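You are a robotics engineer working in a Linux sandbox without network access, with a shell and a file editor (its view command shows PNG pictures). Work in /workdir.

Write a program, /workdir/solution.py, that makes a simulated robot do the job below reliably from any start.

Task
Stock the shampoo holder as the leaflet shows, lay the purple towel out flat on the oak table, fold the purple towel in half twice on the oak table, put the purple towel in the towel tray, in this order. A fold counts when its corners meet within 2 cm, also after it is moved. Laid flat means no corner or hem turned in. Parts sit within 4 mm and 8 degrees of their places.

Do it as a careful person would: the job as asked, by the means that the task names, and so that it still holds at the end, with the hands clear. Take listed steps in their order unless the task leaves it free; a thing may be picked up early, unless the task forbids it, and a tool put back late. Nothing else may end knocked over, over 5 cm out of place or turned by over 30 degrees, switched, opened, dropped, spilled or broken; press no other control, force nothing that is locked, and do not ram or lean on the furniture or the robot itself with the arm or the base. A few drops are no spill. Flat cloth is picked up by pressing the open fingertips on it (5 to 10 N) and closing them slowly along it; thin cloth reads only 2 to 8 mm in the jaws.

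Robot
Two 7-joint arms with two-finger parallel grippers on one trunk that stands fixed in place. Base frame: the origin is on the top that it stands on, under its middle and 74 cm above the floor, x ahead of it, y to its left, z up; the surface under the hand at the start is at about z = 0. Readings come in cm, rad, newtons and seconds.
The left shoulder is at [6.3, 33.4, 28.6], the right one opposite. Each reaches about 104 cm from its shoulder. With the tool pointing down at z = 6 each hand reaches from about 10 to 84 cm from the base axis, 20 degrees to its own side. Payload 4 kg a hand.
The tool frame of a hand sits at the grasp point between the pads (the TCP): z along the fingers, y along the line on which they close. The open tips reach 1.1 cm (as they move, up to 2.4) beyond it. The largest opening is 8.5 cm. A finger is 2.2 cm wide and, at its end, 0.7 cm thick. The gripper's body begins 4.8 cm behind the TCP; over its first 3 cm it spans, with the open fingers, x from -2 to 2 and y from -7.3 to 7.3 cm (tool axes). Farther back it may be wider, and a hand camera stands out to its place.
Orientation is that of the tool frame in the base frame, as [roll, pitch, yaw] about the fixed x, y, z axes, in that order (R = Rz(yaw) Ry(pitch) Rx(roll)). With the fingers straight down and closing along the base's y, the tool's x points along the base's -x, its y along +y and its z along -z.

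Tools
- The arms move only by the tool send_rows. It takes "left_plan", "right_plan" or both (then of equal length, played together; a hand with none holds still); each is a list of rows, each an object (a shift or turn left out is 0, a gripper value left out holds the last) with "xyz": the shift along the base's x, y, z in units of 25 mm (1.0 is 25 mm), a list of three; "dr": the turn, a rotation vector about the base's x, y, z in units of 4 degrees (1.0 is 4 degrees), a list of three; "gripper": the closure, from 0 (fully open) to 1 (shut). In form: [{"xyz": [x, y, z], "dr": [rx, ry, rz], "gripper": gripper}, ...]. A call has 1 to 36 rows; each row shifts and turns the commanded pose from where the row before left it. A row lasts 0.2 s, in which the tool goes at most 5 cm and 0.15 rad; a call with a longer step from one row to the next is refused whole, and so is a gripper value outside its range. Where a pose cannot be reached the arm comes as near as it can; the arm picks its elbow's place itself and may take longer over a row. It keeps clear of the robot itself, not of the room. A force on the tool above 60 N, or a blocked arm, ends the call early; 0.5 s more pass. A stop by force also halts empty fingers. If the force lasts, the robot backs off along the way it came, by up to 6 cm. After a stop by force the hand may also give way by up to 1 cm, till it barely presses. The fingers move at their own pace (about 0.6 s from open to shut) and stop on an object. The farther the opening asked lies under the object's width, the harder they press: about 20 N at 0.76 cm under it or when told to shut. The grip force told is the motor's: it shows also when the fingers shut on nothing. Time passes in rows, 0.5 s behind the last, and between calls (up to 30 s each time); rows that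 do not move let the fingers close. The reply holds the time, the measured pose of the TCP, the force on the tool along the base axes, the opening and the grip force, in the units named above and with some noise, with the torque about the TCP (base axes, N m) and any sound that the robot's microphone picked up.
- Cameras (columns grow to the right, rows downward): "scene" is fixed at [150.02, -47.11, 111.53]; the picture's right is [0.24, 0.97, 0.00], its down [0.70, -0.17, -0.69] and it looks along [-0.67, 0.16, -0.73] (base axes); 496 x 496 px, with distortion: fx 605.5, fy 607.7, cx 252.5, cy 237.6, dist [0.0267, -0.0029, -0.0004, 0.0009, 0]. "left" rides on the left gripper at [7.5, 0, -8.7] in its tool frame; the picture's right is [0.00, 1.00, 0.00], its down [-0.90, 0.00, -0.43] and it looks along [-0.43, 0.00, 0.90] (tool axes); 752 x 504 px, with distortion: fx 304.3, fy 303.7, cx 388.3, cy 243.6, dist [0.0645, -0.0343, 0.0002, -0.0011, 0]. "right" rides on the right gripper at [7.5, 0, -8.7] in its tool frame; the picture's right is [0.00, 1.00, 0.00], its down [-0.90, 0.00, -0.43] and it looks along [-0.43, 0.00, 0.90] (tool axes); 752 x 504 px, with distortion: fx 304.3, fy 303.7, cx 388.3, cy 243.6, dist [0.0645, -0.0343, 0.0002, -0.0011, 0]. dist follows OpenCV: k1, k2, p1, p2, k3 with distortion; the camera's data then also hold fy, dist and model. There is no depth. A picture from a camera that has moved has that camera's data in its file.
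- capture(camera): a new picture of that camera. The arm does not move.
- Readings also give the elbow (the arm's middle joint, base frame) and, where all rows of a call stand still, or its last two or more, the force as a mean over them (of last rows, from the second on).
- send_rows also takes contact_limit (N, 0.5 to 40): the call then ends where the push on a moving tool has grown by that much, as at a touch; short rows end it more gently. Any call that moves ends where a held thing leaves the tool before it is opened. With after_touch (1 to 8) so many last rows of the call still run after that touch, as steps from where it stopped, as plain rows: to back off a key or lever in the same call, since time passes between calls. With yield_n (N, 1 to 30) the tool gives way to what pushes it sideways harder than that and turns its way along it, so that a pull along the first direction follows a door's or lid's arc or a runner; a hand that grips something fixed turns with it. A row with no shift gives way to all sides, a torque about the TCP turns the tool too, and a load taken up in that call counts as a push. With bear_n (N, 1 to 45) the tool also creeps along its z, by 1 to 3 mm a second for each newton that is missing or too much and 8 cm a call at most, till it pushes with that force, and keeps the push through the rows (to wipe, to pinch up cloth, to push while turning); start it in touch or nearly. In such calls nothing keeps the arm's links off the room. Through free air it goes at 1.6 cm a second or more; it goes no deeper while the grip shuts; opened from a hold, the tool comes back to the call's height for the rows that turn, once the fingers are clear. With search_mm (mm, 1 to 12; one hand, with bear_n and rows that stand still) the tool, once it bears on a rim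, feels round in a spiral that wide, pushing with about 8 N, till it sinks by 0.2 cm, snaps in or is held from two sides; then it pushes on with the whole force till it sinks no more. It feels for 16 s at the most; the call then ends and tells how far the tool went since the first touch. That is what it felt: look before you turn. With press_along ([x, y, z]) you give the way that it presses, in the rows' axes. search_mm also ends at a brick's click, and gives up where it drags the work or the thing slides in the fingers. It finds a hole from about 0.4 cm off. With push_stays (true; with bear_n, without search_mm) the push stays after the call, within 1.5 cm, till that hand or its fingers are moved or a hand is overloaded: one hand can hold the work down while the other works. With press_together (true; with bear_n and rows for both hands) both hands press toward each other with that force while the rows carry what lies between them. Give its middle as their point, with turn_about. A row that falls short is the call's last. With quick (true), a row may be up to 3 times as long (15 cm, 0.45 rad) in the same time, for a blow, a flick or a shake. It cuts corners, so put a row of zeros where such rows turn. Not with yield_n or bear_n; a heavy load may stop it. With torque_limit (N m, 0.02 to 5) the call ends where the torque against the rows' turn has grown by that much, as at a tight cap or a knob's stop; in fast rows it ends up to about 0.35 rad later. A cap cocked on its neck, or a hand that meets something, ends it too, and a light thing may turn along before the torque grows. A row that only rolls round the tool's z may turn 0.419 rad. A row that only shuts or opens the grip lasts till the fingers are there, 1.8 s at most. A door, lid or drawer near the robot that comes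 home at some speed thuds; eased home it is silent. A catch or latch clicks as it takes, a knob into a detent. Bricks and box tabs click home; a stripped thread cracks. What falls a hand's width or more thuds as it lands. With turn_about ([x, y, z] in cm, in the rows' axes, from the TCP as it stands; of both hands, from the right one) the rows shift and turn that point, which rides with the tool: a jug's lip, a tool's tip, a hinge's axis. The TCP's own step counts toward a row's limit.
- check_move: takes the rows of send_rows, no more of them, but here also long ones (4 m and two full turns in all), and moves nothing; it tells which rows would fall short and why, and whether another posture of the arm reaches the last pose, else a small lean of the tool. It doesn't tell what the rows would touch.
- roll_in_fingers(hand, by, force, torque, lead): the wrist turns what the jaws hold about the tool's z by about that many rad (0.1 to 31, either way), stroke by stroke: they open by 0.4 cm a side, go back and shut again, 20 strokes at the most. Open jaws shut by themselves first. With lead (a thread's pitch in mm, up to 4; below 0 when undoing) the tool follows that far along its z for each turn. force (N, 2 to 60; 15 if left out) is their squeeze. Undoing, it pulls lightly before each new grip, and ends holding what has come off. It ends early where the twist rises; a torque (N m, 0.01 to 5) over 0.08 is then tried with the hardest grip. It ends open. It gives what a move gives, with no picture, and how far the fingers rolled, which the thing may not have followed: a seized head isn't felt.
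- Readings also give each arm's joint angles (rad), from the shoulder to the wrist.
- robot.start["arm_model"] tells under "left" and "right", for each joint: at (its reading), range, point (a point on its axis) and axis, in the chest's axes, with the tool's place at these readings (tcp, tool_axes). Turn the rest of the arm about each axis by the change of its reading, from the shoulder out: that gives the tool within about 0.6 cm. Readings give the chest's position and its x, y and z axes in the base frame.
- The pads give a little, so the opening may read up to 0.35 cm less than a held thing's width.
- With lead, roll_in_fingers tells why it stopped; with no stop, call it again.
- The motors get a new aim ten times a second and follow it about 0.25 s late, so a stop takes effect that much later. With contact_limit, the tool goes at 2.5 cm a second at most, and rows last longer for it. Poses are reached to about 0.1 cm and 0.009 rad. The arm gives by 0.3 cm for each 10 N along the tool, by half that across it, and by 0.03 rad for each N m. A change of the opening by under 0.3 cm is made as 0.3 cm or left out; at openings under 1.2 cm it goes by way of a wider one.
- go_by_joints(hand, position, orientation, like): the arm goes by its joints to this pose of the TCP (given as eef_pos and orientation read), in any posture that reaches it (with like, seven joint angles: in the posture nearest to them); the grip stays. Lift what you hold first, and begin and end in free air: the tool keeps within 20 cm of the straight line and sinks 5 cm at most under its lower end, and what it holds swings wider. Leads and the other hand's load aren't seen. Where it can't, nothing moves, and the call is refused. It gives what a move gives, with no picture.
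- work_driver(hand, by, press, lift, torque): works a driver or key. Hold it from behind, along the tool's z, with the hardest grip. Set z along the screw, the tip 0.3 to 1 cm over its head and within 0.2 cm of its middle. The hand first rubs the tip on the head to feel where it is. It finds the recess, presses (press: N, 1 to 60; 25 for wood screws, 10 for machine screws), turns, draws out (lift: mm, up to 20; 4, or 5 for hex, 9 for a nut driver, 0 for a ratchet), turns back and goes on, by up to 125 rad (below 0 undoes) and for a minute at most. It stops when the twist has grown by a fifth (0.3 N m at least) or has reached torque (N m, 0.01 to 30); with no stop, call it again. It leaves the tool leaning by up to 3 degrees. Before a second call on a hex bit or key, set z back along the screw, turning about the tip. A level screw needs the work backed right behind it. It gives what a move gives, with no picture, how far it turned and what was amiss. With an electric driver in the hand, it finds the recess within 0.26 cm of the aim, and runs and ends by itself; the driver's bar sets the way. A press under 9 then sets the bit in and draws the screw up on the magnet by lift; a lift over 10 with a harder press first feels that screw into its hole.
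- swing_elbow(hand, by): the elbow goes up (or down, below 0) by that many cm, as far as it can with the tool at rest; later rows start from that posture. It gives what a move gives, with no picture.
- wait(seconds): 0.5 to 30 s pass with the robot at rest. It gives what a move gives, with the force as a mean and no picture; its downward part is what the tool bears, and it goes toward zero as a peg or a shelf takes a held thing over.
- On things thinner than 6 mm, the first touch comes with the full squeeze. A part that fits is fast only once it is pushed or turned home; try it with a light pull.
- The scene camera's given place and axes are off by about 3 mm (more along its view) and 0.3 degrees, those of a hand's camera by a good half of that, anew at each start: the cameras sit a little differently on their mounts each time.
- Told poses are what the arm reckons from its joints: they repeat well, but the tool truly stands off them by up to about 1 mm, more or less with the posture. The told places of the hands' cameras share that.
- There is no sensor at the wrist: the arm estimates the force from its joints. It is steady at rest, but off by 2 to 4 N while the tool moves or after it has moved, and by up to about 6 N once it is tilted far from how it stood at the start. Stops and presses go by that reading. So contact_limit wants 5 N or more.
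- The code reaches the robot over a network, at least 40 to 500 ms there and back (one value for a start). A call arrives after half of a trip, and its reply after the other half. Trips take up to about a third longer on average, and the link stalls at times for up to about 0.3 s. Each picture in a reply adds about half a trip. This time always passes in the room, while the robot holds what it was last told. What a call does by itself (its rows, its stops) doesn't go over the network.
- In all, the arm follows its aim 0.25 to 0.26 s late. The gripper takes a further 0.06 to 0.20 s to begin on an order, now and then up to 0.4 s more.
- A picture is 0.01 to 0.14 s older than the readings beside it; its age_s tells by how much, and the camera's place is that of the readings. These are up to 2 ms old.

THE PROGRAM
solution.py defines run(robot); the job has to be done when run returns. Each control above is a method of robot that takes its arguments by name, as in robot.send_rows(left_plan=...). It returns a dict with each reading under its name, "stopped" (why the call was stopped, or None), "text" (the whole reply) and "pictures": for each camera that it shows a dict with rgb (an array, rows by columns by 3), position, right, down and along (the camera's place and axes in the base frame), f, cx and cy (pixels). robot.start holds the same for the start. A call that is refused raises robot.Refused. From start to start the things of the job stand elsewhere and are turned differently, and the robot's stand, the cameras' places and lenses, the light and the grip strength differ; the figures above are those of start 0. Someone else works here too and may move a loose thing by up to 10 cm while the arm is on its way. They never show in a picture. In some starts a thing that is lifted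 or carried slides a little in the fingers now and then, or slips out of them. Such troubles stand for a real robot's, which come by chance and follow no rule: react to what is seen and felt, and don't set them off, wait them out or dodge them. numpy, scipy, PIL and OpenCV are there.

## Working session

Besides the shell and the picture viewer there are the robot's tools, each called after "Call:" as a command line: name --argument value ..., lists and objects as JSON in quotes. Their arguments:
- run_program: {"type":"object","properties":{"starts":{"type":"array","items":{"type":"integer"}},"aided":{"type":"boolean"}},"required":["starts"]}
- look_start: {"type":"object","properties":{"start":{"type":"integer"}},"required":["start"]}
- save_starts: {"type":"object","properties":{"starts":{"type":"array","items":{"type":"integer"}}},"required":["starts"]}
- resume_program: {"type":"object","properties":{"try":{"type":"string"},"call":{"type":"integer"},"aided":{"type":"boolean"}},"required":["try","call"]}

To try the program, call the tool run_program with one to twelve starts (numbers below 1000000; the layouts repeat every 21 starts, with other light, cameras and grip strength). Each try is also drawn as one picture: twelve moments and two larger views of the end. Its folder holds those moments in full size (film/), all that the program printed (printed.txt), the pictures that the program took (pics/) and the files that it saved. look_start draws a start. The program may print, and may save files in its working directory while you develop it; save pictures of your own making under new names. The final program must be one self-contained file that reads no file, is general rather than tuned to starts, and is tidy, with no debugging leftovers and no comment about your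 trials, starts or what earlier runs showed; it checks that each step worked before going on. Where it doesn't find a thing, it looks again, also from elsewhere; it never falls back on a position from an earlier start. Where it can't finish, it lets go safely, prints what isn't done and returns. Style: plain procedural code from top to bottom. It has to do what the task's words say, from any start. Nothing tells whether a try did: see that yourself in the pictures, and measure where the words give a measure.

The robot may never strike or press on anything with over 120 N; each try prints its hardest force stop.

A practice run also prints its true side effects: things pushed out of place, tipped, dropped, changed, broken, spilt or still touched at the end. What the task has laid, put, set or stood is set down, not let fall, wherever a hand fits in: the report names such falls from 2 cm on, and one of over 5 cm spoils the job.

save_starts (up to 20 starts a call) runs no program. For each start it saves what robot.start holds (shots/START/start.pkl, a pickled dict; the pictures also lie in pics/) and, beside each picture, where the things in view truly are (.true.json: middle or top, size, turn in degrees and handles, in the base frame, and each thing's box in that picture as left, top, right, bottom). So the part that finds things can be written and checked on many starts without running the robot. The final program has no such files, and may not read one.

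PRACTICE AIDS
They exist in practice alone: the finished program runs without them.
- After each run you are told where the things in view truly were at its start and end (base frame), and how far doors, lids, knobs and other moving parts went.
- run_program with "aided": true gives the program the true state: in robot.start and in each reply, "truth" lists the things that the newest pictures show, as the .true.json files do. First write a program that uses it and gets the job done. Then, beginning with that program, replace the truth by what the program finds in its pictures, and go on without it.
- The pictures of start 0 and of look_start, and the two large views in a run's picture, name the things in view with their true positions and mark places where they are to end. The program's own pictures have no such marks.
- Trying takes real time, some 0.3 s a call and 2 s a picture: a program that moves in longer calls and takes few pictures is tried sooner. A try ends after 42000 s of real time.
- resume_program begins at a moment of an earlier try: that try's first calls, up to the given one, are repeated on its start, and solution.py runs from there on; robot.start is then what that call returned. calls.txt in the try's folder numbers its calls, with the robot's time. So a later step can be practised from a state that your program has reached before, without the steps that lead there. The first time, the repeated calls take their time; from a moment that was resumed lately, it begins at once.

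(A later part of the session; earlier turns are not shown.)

```bash
cd /workdir && ls && wc -l src/*.py && cat src/a_core.py
```

```text
__pycache__
build.sh
colstat.py
dev.py
exp
lg.sh
lib0.py
maps.py
mont.py
pics
runs
shots
solution.py
src
start0
sv.py
t_col.py
t_core.py
t_dim.py
t_dim2.py
t_dim3.py
t_elb.py
t_hand.py
t_hold.py
t_hold2.py
t_hold3.py
t_leaf.py
t_nad.py
t_or.py
t_see.py
t_see2.py
t_slide.py
t_sv.py
t_sv2.py
t_v.py
tab.py
v
  352 src/a_core.py
  365 src/b_see.py
  351 src/c_stock.py
   44 src/z_dev.py
 1112 total
"""Stock the shampoo holder, then flatten, fold and put away the purple towel.

Lengths are in cm, angles in rad. A pose is (position, rotation matrix) of a hand's TCP;
a path is the same pair with one more leading axis.
"""
import cv2
import numpy as np
from scipy import ndimage, optimize
from scipy.spatial.transform import Rotation

HANDS = ('left', 'right')
SIDE = {'left': 1, 'right': -1}
SHOULDER = {'left': np.array([6.0, 33.0, 28.6]), 'right': np.array([6.0, -33.0, 28.6])}
UPPER_ARM, FOREARM, HAND_LENGTH = 42.08, 31.43, 30.95
CAMERA = np.array([7.5, 0.0, -8.7])
OPEN = 8.5
HEADINGS = np.radians(np.arange(0, 360, 15))
UP = np.array([0.0, 0.0, 1.0])

state = {}       # the robot and its latest readings
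world = {}       # name -> (x, y, yaw) of each thing as last seen
frames = {}      # name -> (foot, rotation) of each part for the holder, with z along its axis
blocks = {}      # name -> rounded boxes (x, y, yaw, half length, half width, radius, top) to keep clear of
stocked = set()  # the parts that sit in the holder
random = np.random.default_rng(0)


class Trouble(Exception):
    """A step did not go as planned."""


# ---------------------------------------------------------------- geometry

def wrap(angle):
    return (angle + np.pi) % (2 * np.pi) - np.pi


def length(v):
    return np.linalg.norm(v, axis=-1)


def unit(v):
    return v / np.maximum(length(v), 1e-9)[..., None]


def direction(angle):
    return np.stack([np.cos(angle), np.sin(angle)], -1)


def bearing(v):
    return np.arctan2(v[..., 1], v[..., 0])


def normal(v):
    return np.stack([-v[..., 1], v[..., 0]], -1)


def at_height(xy, z):
    xy = np.asarray(xy, float)[..., :2]
    return np.concatenate([xy, np.broadcast_to(z, xy.shape[:-1])[..., None]], -1)


def placed(place, points):
    """Points given in a thing's own frame, in the base frame."""
    points = np.array(points, float)
    axis = direction(place[2])
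    points[..., :2] = place[:2] + points[..., :1] * axis + points[..., 1:2] * normal(axis)
    return points


def rectangle(size):
    return np.array([[1, 1], [-1, 1], [-1, -1], [1, -1]]) * np.array(size) / 2


def turned(vector):
    return Rotation.from_rotvec(vector).as_matrix()


def tool(heading, tilt=0.0, roll=0.0):
    """Fingers down, camera facing along heading; tilt swings the fingers forward, roll to the left."""
    return Rotation.from_euler('ZXY', [heading, roll, np.pi - tilt]).as_matrix()


def heading_of(rotation):
    return bearing(rotation[..., :2, 1]) - np.pi / 2


def fingertip(opening):
    """How far the tips reach beyond the TCP at this opening."""
    return 5.7 * np.sqrt(1 - ((opening / 2 - 0.6) / 5.7) ** 2) - 3.3


# ---------------------------------------------------------------- reach and clearance

def pose(hand):
    reading = state['reading']
    rotation = Rotation.from_euler('xyz', reading[hand + '_orientation']).as_matrix()
    return np.array(reading[hand + '_eef_pos'], float), rotation


def opening(hand):
    return state['reading'][hand + '_width']


def force(hand):
    return np.array(state['reading'][hand + '_force'], float)


def posture(hand, position, rotation):
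    """Elbow, wrist, shoulder-to-wrist span, wrist bend and wrist twist with the elbow up."""
    axis = rotation[..., 2]
    wrist = position - HAND_LENGTH * axis
    span = length(wrist - SHOULDER[hand])
    along = unit(wrist - SHOULDER[hand])
    ahead = np.clip((UPPER_ARM ** 2 - FOREARM ** 2 + span ** 2) / (2 * span), 0, UPPER_ARM)[..., None]
    elbow = SHOULDER[hand] + ahead * along + np.sqrt(UPPER_ARM ** 2 - ahead ** 2) * unit(UP - along[..., 2:] * along)
    forearm = unit(wrist - elbow)
    bend = np.arccos(np.clip((forearm * axis).sum(-1), -1, 1))
    hinge = np.cross(forearm, axis)
    twist = np.arctan2((hinge * rotation[..., 0]).sum(-1), (hinge * rotation[..., 1]).sum(-1))
    return elbow, wrist, span, bend, -twist % (2 * np.pi)


def slack(hand, position, rotation):
    """How far inside the arm's limits each pose lies, roughly in cm; below 0 it is out of reach."""
    _, wrist, span, bend, twist = posture(hand, position, rotation)
    offset = wrist - SHOULDER[hand]
    return np.minimum.reduce([71.5 - span, span - 26.0, 30 * (1.97 - bend), 30 * (bend - 0.3),
                              20 * (np.pi - 0.3 - abs(twist - np.pi)),
                              length(offset[..., :2]) - 14.0, 20 * (2.4 - abs(bearing(offset)))])


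def hand_spheres(width):
    """Spheres (x, y, z, radius) in the tool frame that cover fingers, body, camera and wrist."""
    tip = fingertip(width)
    half = [(0.55, width / 2 + 0.35, tip - 0.6, 0.6), (-0.55, width / 2 + 0.35, tip - 0.6, 0.6),
            (0, width / 2 + 0.4, tip - 2.2, 1.15), (0, width / 2 + 0.9, tip - 4.2, 1.6),
            (0, 0.25 * width + 3.2, -4.6, 1.7), (0, 0.12 * width + 4.3, -6.8, 2.1), (0, 1.6, -6.8, 2.1),
            (7.8, 3.0, -10.2, 2.3)]
    middle = [(7.8, 0, -10.2, 2.3), (5.0, 0, -12.5, 2.5), (0, 0, -11.0, 4.2)]
    middle += [(0, 0, -z, 4.7) for z in (15, 19, 23, 27, 31)]
    return np.array(half + [(x, -y, z, r) for x, y, z, r in half] + middle)


def spheres(hand, position, rotation, width, load=None):
    """Centres and radii for hand, load and arm at each pose, and how many of them are not on the arm.

    A load is rows of (x, y, z in the tool frame, drop straight down from there, radius)."""
    own = np.insert(hand_spheres(width), 3, 0.0, axis=1)
    own = own if load is None else np.vstack([own, load])
    centres = position[..., None, :] + own[:, :3] @ np.swapaxes(rotation, -1, -2) - own[:, 3:4] * UP
    elbow, wrist = (joint[..., None, :] for joint in posture(hand, position, rotation)[:2])
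    forearm = wrist + (elbow - wrist) * np.linspace(0.2, 1, 5)[:, None]
    upper_arm = elbow + (SHOULDER[hand] - elbow) * np.linspace(0.12, 0.84, 7)[:, None]
    return np.concatenate([centres, forearm, upper_arm], -2), np.r_[own[:, 4], [4.8] * 5, [5.0] * 7], len(own)


def box_distance(points, boxes):
    """Distance of each point from the nearest of the rounded boxes."""
    x, y, yaw, half_x, half_y, radius, top = np.array(boxes, float).T
    dx, dy = points[..., :1] - x, points[..., 1:2] - y
    a = abs(dx * np.cos(yaw) + dy * np.sin(yaw)) - half_x
    b = abs(dy * np.cos(yaw) - dx * np.sin(yaw)) - half_y
    side = np.hypot(np.maximum(a, 0), np.maximum(b, 0)) + np.minimum(np.maximum(a, b), 0) - radius
    above = points[..., 2:] - top
    return (np.hypot(np.maximum(side, 0), np.maximum(above, 0)) + np.minimum(np.maximum(side, above), 0)).min(-1)


def stand_boxes(hands=HANDS):
    """The robot's camera post and the feet of the given arms."""
    feet = [(*SHOULDER[hand][:2], 0, 0, 0, 5.5, 35) for hand in hands]
    return [(0, 0, 0, 0, 0, 6.0, 16), (0, 0, 0, 0, 0, 3.5, 150)] + feet


def other(hand):
    return HANDS[1 - HANDS.index(hand)]


def arms_apart(first, second):
    gaps = length(first[0][..., :, None, :] - second[0][..., None, :, :]) - first[1][:, None] - second[1]
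    return gaps.min((-1, -2))


def clearance(hand, path, width, load=None, ignore=(), alone=False):
    """The least gap to things, the stand and (unless alone) the other arm at each pose."""
    centres, radii, count = spheres(hand, *path, width, load)
    boxes = stand_boxes([other(hand)]) + [box for name in blocks if name not in ignore for box in blocks[name]]
    gap = (box_distance(centres, boxes) - radii).min(-1)
    gap = np.minimum(gap, (box_distance(centres, stand_boxes([hand])[-1:]) - radii)[..., :count].min(-1))
    gap = np.minimum(gap, (centres[..., 2] - radii)[..., radii > 2].min(-1))
    if not alone:
        resting = spheres(other(hand), *pose(other(hand)), opening(other(hand)))
        gap = np.minimum(gap, arms_apart((centres, radii), resting) - 3.0)
    return gap


def leaned(hand, position, rotation, wanted=1.0):
    """The pose leaned outward or inward just enough to be within reach."""
    angles = np.array(sorted(np.arange(-0.6, 1.25, 0.05), key=abs))
    axis = at_height(-normal(unit((position - SHOULDER[hand])[:2])), 0.0)
    options = turned(angles[:, None] * axis) @ rotation
    room = slack(hand, position[None], options)
    return position, options[np.argmax(np.minimum(room, wanted))]


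# ---------------------------------------------------------------- motion

def through(routes, step=4.0):
    """Paths of equal length through the way poses of each hand, none turning past the wrist's stop."""
    paths = {hand: ([], []) for hand in routes}
    for leg in range(len(next(iter(routes.values()))) - 1):
        moves, count = {}, 1
        for hand, poses in routes.items():
            ends = poses[leg:leg + 2]
            joints = [posture(hand, *end) for end in ends]
            start, goal = (bearing(wrist - SHOULDER[hand]) + twist for _, wrist, _, _, twist in joints)
            spin = goal - start + wrap(heading_of(ends[1][1]) - heading_of(ends[0][1]) - goal + start)
            rest = Rotation.from_matrix(turned(-spin * UP) @ ends[1][1] @ ends[0][1].T).as_rotvec()
            moves[hand] = spin, rest
            count = max(count, length(ends[1][0] - ends[0][0]) / step, np.hypot(spin, length(rest)) / 0.135)
        share = np.linspace(0, 1, int(np.ceil(count)) + 1)[1:, None]
        for hand, (spin, rest) in moves.items():
            (start, rotation), (goal, _) = routes[hand][leg:leg + 2]
            paths[hand][0].append(start + share * (goal - start))
            paths[hand][1].append(turned(share * spin * UP) @ turned(share * rest) @ rotation)
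    return {hand: (np.concatenate(path[0]), np.concatenate(path[1])) for hand, path in paths.items()}


def path_through(hand, poses, step=4.0):
    return through({hand: poses}, step)[hand]


def call(control, **arguments):
    try:
        reply = getattr(state['robot'], control)(**arguments)
    except state['robot'].Refused as refusal:
        raise Trouble(f'{control} was refused: {refusal}')
    if 'left_eef_pos' in reply:
        state['reading'] = reply
    return reply


def play(paths, widths=None, **options):
    """Sends the paths, with an opening for each row if given; tells whether they ran to their end."""
    plans = {}
    for hand, (positions, rotations) in paths.items():
        here, facing = pose(hand)
        shifts = np.diff(np.vstack([here, positions]), axis=0) / 2.5
        before = np.concatenate([facing[None], rotations[:-1]])
        turns = Rotation.from_matrix(rotations @ np.swapaxes(before, 1, 2)).as_rotvec(degrees=True) / 4
        plans[hand] = [{'xyz': shift.tolist(), 'dr': turn.tolist()} for shift, turn in zip(shifts, turns)]
        if widths is not None:
            for row, width in zip(plans[hand], np.broadcast_to(widths, len(shifts))):
                row['gripper'] = float(np.clip(1 - width / OPEN, 0, 1))
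    for first in range(0, len(next(iter(plans.values()))), 36):
        reply = call('send_rows', **{hand + '_plan': rows[first:first + 36] for hand, rows in plans.items()}, **options)
        for hand, (positions, rotations) in paths.items():
            here, facing = pose(hand)
            last = min(first + 36, len(positions)) - 1
            astray = Rotation.from_matrix(facing @ rotations[last].T).magnitude()
            if reply['stopped'] or length(here - positions[last]) > 1.5 or astray > 0.12:
                return False
    return True


def move(routes, step=3.0, width=None, **options):
    """Moves each hand straight from where it is through its way poses."""
    return play(through({hand: [pose(hand)] + poses for hand, poses in routes.items()}, step), width, **options)


def set_opening(hands, width):
    row = {'gripper': float(np.clip(1 - width / OPEN, 0, 1))}
    call('send_rows', **{hand + '_plan': [row] for hand in hands})


def detours(hand, start, goal):
    """Ever more roundabout lists of way poses between two poses."""
    def lifted(end, height, shift=(0.0, 0.0)):
        return leaned(hand, at_height(end[0][:2] + shift, max(height, end[0][2])), end[1])

    yield []
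    for height in (10, 16, 22, 28, 34, 40, 46):
        yield [lifted(start, height), lifted(goal, height)]
    for _ in range(250):
        height = random.uniform(12, 48)
        positions, rotations = path_through(hand, [start, goal])
        middle = (start[0] + goal[0]) / 2, rotations[len(rotations) // 2]
        yield [lifted(start, random.uniform(0, height), random.normal(0, 3, 2)),
               lifted(middle, height, random.normal(0, 14, 2)),
               lifted(goal, random.uniform(0, height), random.normal(0, 3, 2))]


def route(hand, start, goal, width, load=None, ignore=(), step=4.0):
    """A path that is within reach and clear of everything, or None."""
    ends = np.array([start[0], goal[0]]), np.array([start[1], goal[1]])
    end_gaps, end_slack = clearance(hand, ends, width, load, ignore), slack(hand, *ends)
    for ways in detours(hand, start, goal):
        positions, rotations = path = path_through(hand, [start] + ways + [goal], min(step, 2.5))
        if slack(hand, *path).min() < min(0, end_slack.min() - 0.3):
            continue
        from_ends = length(positions[:, None] - ends[0])
        needed = np.minimum(2.5, (end_gaps - 0.3 + 0.2 * from_ends).min(1))
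        if (clearance(hand, path, width, load, ignore) >= needed).all():
            return path_through(hand, [start] + ways + [goal], step)
    return None


def raise_elbow(hand):
    """The elbow drifts sideways as the wrist turns; this brings it back to the top, where all plans assume it."""
    off = posture(hand, *pose(hand))[0] - state['reading'][hand + '_elbow']
    if length(off) > 9:
        t = state['reading']['clock']
        call('swing_elbow', hand=hand, by=float(off[2] + 1))
        log('   elbow', r1(off), r1(posture(hand, *pose(hand))[0] - state['reading'][hand + '_elbow']), r1(state['reading']['clock'] - t))


def travel(hand, goal, width=None, load=None, ignore=(), step=4.0):
    """Takes a hand round all obstacles to a pose, setting its opening on the way if one is given."""
    path = route(hand, pose(hand), goal, max(opening(hand), width or 0), load, ignore, step)
    if path is None:
        raise Trouble(f'the {hand} hand has no free way')
    for first in range(0, len(path[0]), 14):
        raise_elbow(hand)
        if not play({hand: [part[first:first + 14] for part in path]}, width):
            raise Trouble(f'the {hand} hand did not arrive')
    raise_elbow(hand)


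def overhead(hand, azimuth, radius=42.0, height=42.0, tilt=-0.45):
    """A high pose, its azimuth counted toward the arm's own side."""
    azimuth *= SIDE[hand]
    return at_height(SHOULDER[hand][:2] + radius * direction(azimuth), height), tool(azimuth + np.pi, tilt)


def park(hand):
    goal = overhead(hand, 0.7, radius=38.0, height=38.0, tilt=-0.2)
    if length(pose(hand)[0] - goal[0]) > 1:
        travel(hand, goal)


def straighten(hand, goal):
    """Lifts a hand clear, then goes to a high pose in the elbow-up posture that all plans assume."""
    position, rotation = pose(hand)
    if position[2] < 36:
        inward = unit(position - SHOULDER[hand])[:2] * np.clip(length((position - SHOULDER[hand])[:2]) - 55, 0, 6)
        move({hand: [(at_height(position[:2] - inward, 37.0), rotation)]})
    elbow, wrist, span, bend, twist = posture(hand, *goal)
    flex = np.arccos((span ** 2 - UPPER_ARM ** 2 - FOREARM ** 2) / (2 * UPPER_ARM * FOREARM))
    joints = [-SIDE[hand] * bearing(wrist - SHOULDER[hand]), np.arccos(unit(elbow - SHOULDER[hand])[2]),
              0, flex, 0, bend, SIDE[hand] * (np.pi - twist)]
    call('go_by_joints', hand=hand, position=goal[0].tolist(), like=[float(angle) for angle in joints],
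         orientation=Rotation.from_matrix(goal[1]).as_euler('xyz').tolist())
```

```bash
cd /workdir && cat src/b_see.py
```

```text
# ---------------------------------------------------------------- the things of the job

TABLE, TRAY, LEAFLET, HOLDER = (119.0, 73.5), (20.0, 29.0), (42.0, 19.3), (17.4, 13.8)
LEAFLET_TOP = (-4.3, 26.5)
PLATE = 0.8

# In the leaflet's order. Sections are (radius, bottom, top), and the crown is the one best seen from above.
# A grip is (width, height) and a ring (outer radius, top); a part settles upright from the given lean.
# Seats are in the holder's frame, which has its label at -y.
BOTTLE = dict(sections=[(1.85, 0.2, 8.1), (1.37, 8.1, 11.2)], coloured=(2.5, 5.0, 8.0), crown=('pale', 1),
              grip=(3.75, 6.8), ring=(2.4, 3.0), settles=0.05)
PARTS = {
    'shampoo bottle': dict(BOTTLE, colour='teal', seat=(-5.92, 3.58)),
    'rinse bottle': dict(BOTTLE, colour='pink', seat=(0.0, 3.58)),
    'tonic bottle': dict(BOTTLE, colour='green', seat=(5.92, 3.58)),
    'mask tub': dict(sections=[(2.3, 0.1, 3.1), (2.47, 3.1, 3.9)], coloured=(4.0,), crown=('yellow', 1),
                     grip=(4.9, 3.1), ring=(2.9, 2.2), settles=0.4, colour='yellow', seat=(-3.9, -2.88)),
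    'scalp brush': dict(sections=[(2.55, 0.74, 1.34), (1.45, 1.34, 4.44)], coloured=(2.0, 4.0), crown=('orange', 0),
                        grip=(3.0, 3.7), ring=(3.05, 2.2), settles=0.5, colour='orange', seat=(3.9, -2.88)),
}
# Range of hue in degrees and least saturation, in the plane of log(red / green) and log(blue / green).
COLOURS = {'teal': (150, 215, 0.35), 'pink': (-8, 36, 0.25), 'green': (-140, -102, 0.5),
           'yellow': (-101, -80, 0.45), 'orange': (-80, -30, 0.68), 'purple': (41, 85, 0.25)}
SURVEY = [(0.8, 44, 44, -0.55), (0.2, 50, 44, -0.55), (-0.45, 50, 44, -0.55), (-0.45, 46, 38, 0.0), (0.3, 46, 38, 0.0)]
SLIDE = np.eye(6)[:2]
CELL = 0.5
GRID = np.stack(np.meshgrid(np.arange(-50, 110, CELL), np.arange(-100, 100, CELL)), -1)


# ---------------------------------------------------------------- pictures

def ramp(value, middle, width):
    return np.clip(0.5 + (value - middle) / width, 0, 1).astype(np.float32)


def project(view, points):
    """Pixel places of points; those behind the camera or far outside its field land off the picture."""
    x, y, z = np.moveaxis((points - view['position']) @ view['axes'].T, -1, 0)
    x, y = x / np.maximum(z, 1e-3), y / np.maximum(z, 1e-3)
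    far = (x * x + y * y > 2.4) | (z < 1)
    x, y = np.where(far, 0, x), np.where(far, 0, y)
    k1, k2, p1, p2, k3 = view['dist']
    r = x * x + y * y
    gain = 1 + r * (k1 + r * (k2 + r * k3))
    column = view['f'] * (x * gain + 2 * p1 * x * y + p2 * (r + 2 * x * x)) + view['cx']
    row = view['fy'] * (y * gain + p1 * (r + 2 * y * y) + 2 * p2 * x * y) + view['cy']
    return np.where(far[..., None], -50.0, np.stack([column, row], -1))


def sample(view, layer, points):
    """A layer's values where the points show in the view, and whether they show there."""
    pixels = np.moveaxis(project(view, points)[..., ::-1], -1, 0)
    return [ndimage.map_coordinates(view[name], pixels, order=order) for name, order in ((layer, 1), ('usable', 0))]


def blank_out(view, points):
    """Marks the convex outline of some points as unusable."""
    local = (points - view['position']) @ view['axes'].T
    pixels = local[:, :2] / np.maximum(local[:, 2:], 0.3) * view['f'] * 1.015 + (view['cx'], view['cy'])
    cv2.fillConvexPoly(view['usable'], cv2.convexHull(np.clip(pixels, -9999, 9999).astype(np.int32)), 0)


def digest(camera, picture):
    """A picture as a view: the camera's data and one layer, from 0 to 1, for each kind of surface."""
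    view = {key: picture[key] for key in ('f', 'cx', 'cy')}
    view.update(camera=camera, fy=picture.get('fy', picture['f']), dist=picture.get('dist', np.zeros(5)),
                axes=np.array([picture[key] for key in ('right', 'down', 'along')], float))
    view['position'] = np.array(picture['position'], float) + state.get(('mount', camera), np.zeros(3)) @ view['axes']
    rgb = cv2.GaussianBlur(np.asarray(picture['rgb'], np.float32), (0, 0), 0.7) + 6
    red, blue = np.log(rgb[..., 0] / rgb[..., 1]), np.log(rgb[..., 2] / rgb[..., 1])
    light = rgb.max(-1)
    wood = (red > 0.05) & (red < 0.5) & (blue < -0.27) & (blue > -0.6) & (light > 90)
    oak_red, oak_blue, oak_light = [np.median(x[wood]) for x in (red, blue, light)] if wood.sum() > 500 else (0.23, -0.38, 190)
    red = red - np.clip(oak_red + 0.6 * oak_blue, -0.05, 0.12)
    hue, saturation = np.degrees(np.arctan2(blue, red)), np.hypot(red, blue)
    for name, (low, high, least) in COLOURS.items():
        off = abs((hue - (low + high) / 2 + 180) % 360 - 180)
        view[name] = ramp(-off, (low - high) / 2, 8) * ramp(saturation, least, 0.3 * least) * ramp(light, 35, 20)
    view['dark'] = ramp(-light, -0.55 * oak_light, 0.3 * oak_light) * ramp(-saturation, -0.4, 0.15)
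    view['pale'] = ramp(light, 0.5 * oak_light, 0.2 * oak_light) * ramp(-saturation, -0.18, 0.08)
    view['oak'] = (ramp(-blue, -0.62 * oak_blue, 0.08) * ramp(red, 0.0, 0.06) * ramp(light, 0.35 * oak_light, 20)
                   * (1 - view['yellow']) * (1 - view['orange']))
    view['thing'] = 1 - view['oak']
    view['light'] = light / oak_light
    view['edge'] = np.sqrt(sum(slope ** 2 for slope in np.gradient(np.sqrt(rgb), axis=(0, 1))).sum(-1))
    view['usable'] = np.ones(light.shape, np.float32)
    if camera in HANDS:
        (position, rotation), width = pose(camera), opening(camera)
        tip = fingertip(width) + 0.2
        finger = [(x * across, y, z) for x in (-1, 1) for across, z, sides in
                  ((1.3, tip, (width / 2 - 0.2, width / 2 + 1.0)), (1.7, tip - 4, (width / 2 - 0.3, width / 2 + 2.4)),
                   (2.3, -5.5, (1.0, 7.8))) for y in sides]
        palm = [(x, y, z) for x in (-2.3, 2.3) for y in (-9, 9) for z in (-4.7, -9)]
        for corners in (np.array(finger), np.array(finger) * (1, -1, 1), np.array(palm)):
            blank_out(view, position + corners @ rotation.T)
    return view


def without(view, names):
    """The view with the leaflet's print, the holder's rings or some parts left out."""
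    view = dict(view, usable=view['usable'].copy())
    for name in names:
        if name == 'leaflet':
            blank_out(view, placed(world[name], leaflet_card()))
        for x, y, _, _, _, radius, top in blocks.get(name, []):
            if radius > 0:
                rim = (x, y) + (radius + 0.15) * direction(np.linspace(0, 2 * np.pi, 16, endpoint=False))
                blank_out(view, np.vstack([at_height(rim, 0.0), at_height(rim, top + 0.2)]))
    return view


def look(camera):
    return digest(camera, call('capture', camera=camera)['pictures'][camera])


def from_above(views, layer, height=0.0):
    """A layer on the map's grid: its mean and its greatest value over the views, and where any of them sees."""
    values, seen = np.moveaxis([sample(view, layer, at_height(GRID, height)) for view in views], 1, 0)
    return (values * seen).sum(0) / np.maximum(seen.sum(0), 1), (values * seen).max(0), seen.max(0)


def within(place, size, points=GRID):
    """How far each point lies inside a rectangle."""
    offset, axis = points[..., :2] - place[:2], direction(place[2])
    return np.minimum(size[0] / 2 - abs(offset @ axis), size[1] / 2 - abs(offset @ normal(axis)))


def find_rectangle(inside, around, size, border=3.0):
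    """The place of the rectangle that best covers one map and is bordered by another, and its score up to 1."""
    side = int(np.hypot(*GRID.shape[:2]))
    inner, outer = [tuple(2 * int((extent / 2 + more) / CELL) + 1 for extent in size) for more in (0, border)]
    share = np.prod(inner) / np.prod(outer)
    best = (-np.inf, None)
    for yaw in np.radians(np.arange(0, 180, 3)):
        axes = np.array([direction(yaw), normal(direction(yaw))]).T
        mapping = np.c_[axes, np.array(GRID.shape[1::-1]) / 2 - axes @ (side / 2, side / 2)]
        first, second = [cv2.warpAffine(image.astype(np.float32), mapping, (side, side), flags=cv2.WARP_INVERSE_MAP)
                         for image in (inside, around)]
        score = (cv2.blur(first, inner) + (cv2.blur(second, outer) - share * cv2.blur(second, inner)) / (1 - share)) / 2
        _, top, _, cell = cv2.minMaxLoc(score)
        if top > best[0]:
            best = (top, np.r_[GRID[0, 0] + CELL * (mapping @ (*cell, 1)), yaw])
    return best[1], best[0]


def polygon_outline(corners, spacing=1.0):
    """The outline of a flat polygon: from any eye, its points, their tangents and their outward directions."""
    points, tangents = [], []
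    for start, end in zip(corners, np.roll(corners, -1, 0)):
        shares = np.linspace(0.08, 0.92, int(length(end - start) / spacing))[:, None]
        points.append(start + shares * (end - start))
        tangents.append(np.tile(unit(end - start), (len(shares), 1)))
    points, tangents = np.concatenate(points), np.concatenate(tangents)
    return lambda eye: (points, tangents, points - corners.mean(0))


def in_sections(points, sections, margin):
    """Which points lie in a stack of cylinders along z, grown by a margin."""
    across, along = length(points[..., :2]), points[..., 2]
    return np.any([(across < radius + margin) & (along > bottom - margin) & (along < top + margin)
                   for radius, bottom, top in sections], 0)


def round_outline(sections):
    """The outline of such a stack, which depends on the eye."""
    def outline(eye):
        pieces = []
        for radius, bottom, top in sections:
            graze = np.arccos(min(radius / length(eye[:2]), 1.0))
            angles = np.linspace(-np.pi, np.pi, 48, endpoint=False)
            near_end, far_end = (top, bottom) if eye[2] > (top + bottom) / 2 else (bottom, top)
            heights = np.where((abs(angles) < graze) & ((eye[2] > top) | (eye[2] < bottom)), far_end, near_end)
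            flank = np.arange(bottom, top, 0.3) if graze > 0.3 else np.zeros(0)
            radial = direction(bearing(eye) + np.r_[angles, [graze] * len(flank), [-graze] * len(flank)])
            points = at_height(radius * radial, np.r_[heights, flank, flank])
            tangents = np.vstack([at_height(normal(radial[:len(angles)]), 0.0), np.tile(UP, (2 * len(flank), 1))])
            pieces.append((points, tangents, points - (top + bottom) / 2 * UP))
        points, tangents, outward = map(np.concatenate, zip(*pieces))
        rays = eye + (points - eye) * np.linspace(0.5, 1.6, 220)[:, None, None]
        free = ~in_sections(rays, sections, -0.03).any(0)
        return points[free], tangents[free], outward[free]
    return outline


def fit_outline(views, layer, frame, outline, freedoms, coarse, fine):
    """Moves a frame (origin, rotation) till the thing's outline lies where the layer falls off.

    Freedoms are the allowed motions, each a shift and a turn. Returns the frame and the mean fall, up to 1."""
    (origin, rotation), quality = frame, 0.0
    for band in np.geomspace(coarse, fine, 10):
        steps, found = np.linspace(-band, band, 21), []
        for view in views:
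            points, tangents, outward = (part @ rotation.T for part in outline((view['position'] - origin) @ rotation))
            across = unit(np.cross(origin + points - view['position'], tangents))
            across *= np.sign((across * outward).sum(1, keepdims=True))
            probes = origin + points + steps[:, None, None] * across
            values, seen = sample(view, layer, probes)
            falls = np.maximum(values[:-2] - values[2:], 0) ** 2 if band > 0.33 else sample(view, 'edge', probes[1:-1])[0] ** 4
            offsets = steps[1:-1] @ falls / (falls.sum(0) + 1e-12)
            strength = np.maximum(values[:7].mean(0) - values[-7:].mean(0), 0)
            motion = np.c_[across, np.cross(points, across)] @ freedoms.T
            found.append(np.c_[offsets, strength, length(points), motion][seen.min(0) > 0])
        found = np.concatenate(found)
        if len(found) < 10:
            return frame, 0.0
        offsets, strength, motion, change = found[:, 0], found[:, 1], found[:, 3:], np.zeros(len(freedoms))
        damping = 0.02 * np.diag(length(freedoms[:, :3]) ** 2 + (found[:, 2].mean() * length(freedoms[:, 3:])) ** 2)
        for scale in (1.0, 0.5, 0.25, 0.25):
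            weights = strength / (1 + ((offsets - motion @ change) / (scale * band)) ** 2) ** 2
            change = np.linalg.solve(motion.T * weights @ motion + damping, motion.T * weights @ offsets)
        twist = change @ freedoms
        origin, rotation = origin + twist[:3], turned(twist[3:]) @ rotation
        quality = max(quality, strength.mean()) if band < 2.2 * fine else 0.0
    return (origin, rotation), quality


def fit_place(views, layer, place, corners, coarse, fine):
    """The same for a flat polygon on a thing that can slide and turn on the table."""
    frame = at_height(place, 0.0), turned(place[2] * UP)
    outline = polygon_outline(corners, np.ptp(corners[:, 0]) / 40)
    (origin, rotation), quality = fit_outline(views, layer, frame, outline, np.eye(6)[[0, 1, 5]], coarse, fine)
    return np.r_[origin[:2], bearing(rotation[:, 0])], quality


# ---------------------------------------------------------------- finding the things

def note(name, place):
    """Records where a thing stands and the room that it takes."""
    place = world[name] = np.array(place, float)

    def box(centre, size, top):
        return (*placed(place, centre), place[2], size[0] / 2, size[1] / 2, 0, top)

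    if name == 'holder':
        blocks[name] = [box((0, 0), HOLDER, PLATE)] + [(*seat(part), 0, 0, 0, *PARTS[part]['ring']) for part in PARTS]
        for part in stocked:
            note_part(part, upright(seat(part), PLATE))
    elif name == 'tray':
        rims = [box((side * (TRAY[0] / 2 - 0.3), 0), (0.6, TRAY[1]), 2.2) for side in (-1, 1)]
        blocks[name] = rims + [box((0, side * (TRAY[1] / 2 - 0.3)), (TRAY[0], 0.6), 2.2) for side in (-1, 1)]
    elif name == 'leaflet':
        fronts = np.linspace(LEAFLET[1] / 2, LEAFLET_TOP[0], 9)[:-1]
        tops = np.linspace(0, LEAFLET_TOP[1], 9)[1:]
        blocks[name] = [box((0, (front - 6.0) / 2), (LEAFLET[0], front + 6.0), top) for front, top in zip(fronts, tops)]
        blocks[name].append(box((0, 0), LEAFLET, 2.0))


def note_part(name, frame):
    frames[name] = frame
    origin, axis = frame[0], frame[1][:, 2]
    sine = length(axis[:2])
    blocks[name] = [(*(origin + (bottom + top) / 2 * axis)[:2], bearing(axis), sine * (top - bottom) / 2, 0, radius + 0.1,
                     origin[2] + max(bottom * axis[2], top * axis[2]) + sine * radius + 0.3)
                    for radius, bottom, top in PARTS[name]['sections']]


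def seat(name):
    return placed(world['holder'], PARTS[name]['seat'])


def upright(place, height=0.0):
    return at_height(place, height), np.eye(3)


def leaflet_card():
    x, foot, (back, top) = LEAFLET[0] / 2, LEAFLET[1] / 2, LEAFLET_TOP
    return np.array([(x, foot, 0), (-x, foot, 0), (-x, back, top), (x, back, top)])


def find_furniture(views):
    """Finds table, tray, leaflet and holder."""
    oak, bare, seen = from_above(views, 'oak')
    table, _ = find_rectangle(oak, 1 - oak, TABLE)
    note('table', fit_place(views[:-1], 'oak', table, at_height(rectangle(TABLE), 0.0), 3.0, 1.0)[0])
    on_table = within(world['table'], TABLE) > 0
    bare = bare * on_table
    covered = (1 - bare) * on_table * (1 - from_above(views, 'purple')[0])
    tray, tray_score = find_rectangle(covered * from_above(views, 'pale')[0], bare, TRAY)
    covered = covered * (within(tray, TRAY) < -1)
    leaflet, leaflet_score = find_rectangle(covered, bare, LEAFLET)
    guesses = [(*placed(leaflet, (shift, 0)), leaflet[2] + flip) for shift in (-5, 0, 5) for flip in (0, np.pi)]
    fits = [fit_place(views, 'thing', guess, leaflet_card(), 4.0, 1.2) for guess in guesses]
    leaflet = max(fits, key=lambda fit: fit[1])[0]
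    covered = covered * (within(leaflet, LEAFLET) < -1)
    holder, holder_score = find_rectangle(covered * from_above(views, 'dark')[0], bare, HOLDER, 2.0)
    if min(tray_score, leaflet_score, holder_score) < 0.55:
        raise Trouble('the tray, the leaflet or the holder was not found')
    note('leaflet', leaflet)
    note('tray', fit_place(views, 'thing', tray, at_height(rectangle(TRAY), 2.2), 2.5, 1.0)[0])
    note('holder', fit_place(views, 'dark', holder, at_height(rectangle(HOLDER), PLATE), 1.5, 0.8)[0])


def fit_part(views, name, frame, freedoms, coarse=1.5):
    """Fits a part's frame, at its foot with z along its axis, to the views."""
    views = [dict(without(view, ['leaflet']), own=np.maximum(view[PARTS[name]['colour']], view['pale'])) for view in views]
    return fit_outline(views, 'own', frame, round_outline(PARTS[name]['sections']), freedoms, coarse, 0.2)


def fit_crown(view, name, frame):
    """Where exactly an upright part stands, from a view straight down on it."""
    layer, section = PARTS[name]['crown']
    return fit_outline([view], layer, frame, round_outline([PARTS[name]['sections'][section]]), SLIDE, 0.7, 0.2)


def spot_part(views, name):
    """The place on the table over which the views agree best on a part's colour, and that agreement."""
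    part, views = PARTS[name], [without(view, ['leaflet']) for view in views]
    cells = GRID[within(world['table'], TABLE) > -2]
    points = np.array([at_height(cells, height) for height in part['coloured']])
    values, seen = np.moveaxis([sample(view, part['colour'], points) for view in views], 1, 0)
    score = (values * seen).sum((0, 1)) / (seen.sum((0, 1)) + 0.5 * len(points))
    near = (score > 0.9 * score.max()) & (length(cells - cells[np.argmax(score)]) < 3)
    return (cells[near].mean(0) if near.any() else cells[0]), score.max()


def tour(shift=0.0):
    """Views of the whole table from both hands and from the fixed camera."""
    views = []
    for hand in ('right', 'left'):
        for azimuth, radius, height, tilt in SURVEY:
            try:
                travel(hand, overhead(hand, azimuth + shift, radius, height, tilt), OPEN)
                views.append(look(hand))
            except Trouble:
                straighten(hand, overhead(hand, *SURVEY[0]))
        park(hand)
    return views + [look('scene')]


def survey():
    """Looks the table over and notes where everything stands."""
    views = tour()
    find_furniture(views)
    heap = GRID[(from_above(views, 'purple', 1.5)[0] > 0.7) & (within(world['table'], TABLE) > 0)]
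    centre, size, angle = cv2.minAreaRect(heap.astype(np.float32))
    blocks['towel'] = [(*centre, np.radians(angle), max(size[0] / 2 - 7, 0), max(size[1] / 2 - 7, 0), 5.0, 4.5)]
    for name in PARTS:
        place, score = spot_part(views, name)
        if score > 0.25:
            note_part(name, fit_part(views, name, upright(place), SLIDE)[0])
    return views


def viewpoint(hand, target, height, headings=HEADINGS, tilts=(-0.25, -0.45, -0.05, -0.65)):
    """A free pose, near to the present one, with the hand's camera at a height straight above a point."""
    angles = np.array([(heading, tilt) for tilt in tilts for heading in headings])
    rotations = np.array([tool(*pair) for pair in angles])
    positions = at_height(target, height) - rotations @ CAMERA
    room = np.minimum(slack(hand, positions, rotations), clearance(hand, (positions, rotations), OPEN) - 2)
    twists = posture(hand, positions, rotations)[4] - posture(hand, *pose(hand))[4]
    best = np.argmax(3 * np.minimum(room, 1.0) - 0.3 * abs(twists) - 2 * abs(angles[:, 1] - tilts[0]))
    return (positions[best], rotations[best]) if room[best] > 0 else None


def look_down(hand, target, height, **choices):
    """A view from straight above a point, taken from higher up or nearer by if need be."""
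    inward = unit(SHOULDER[hand][:2] - target[:2])
    for shift, rise in ((0, 0), (0, 6), (5, 0), (0, 14), (10, 6), (-8, 10), (20, 14)):
        goal = viewpoint(hand, target[:2] + shift * inward, height + rise, **choices)
        if goal is not None:
            travel(hand, goal, OPEN)
            return look(hand)
    raise Trouble('no viewpoint is within reach')
```

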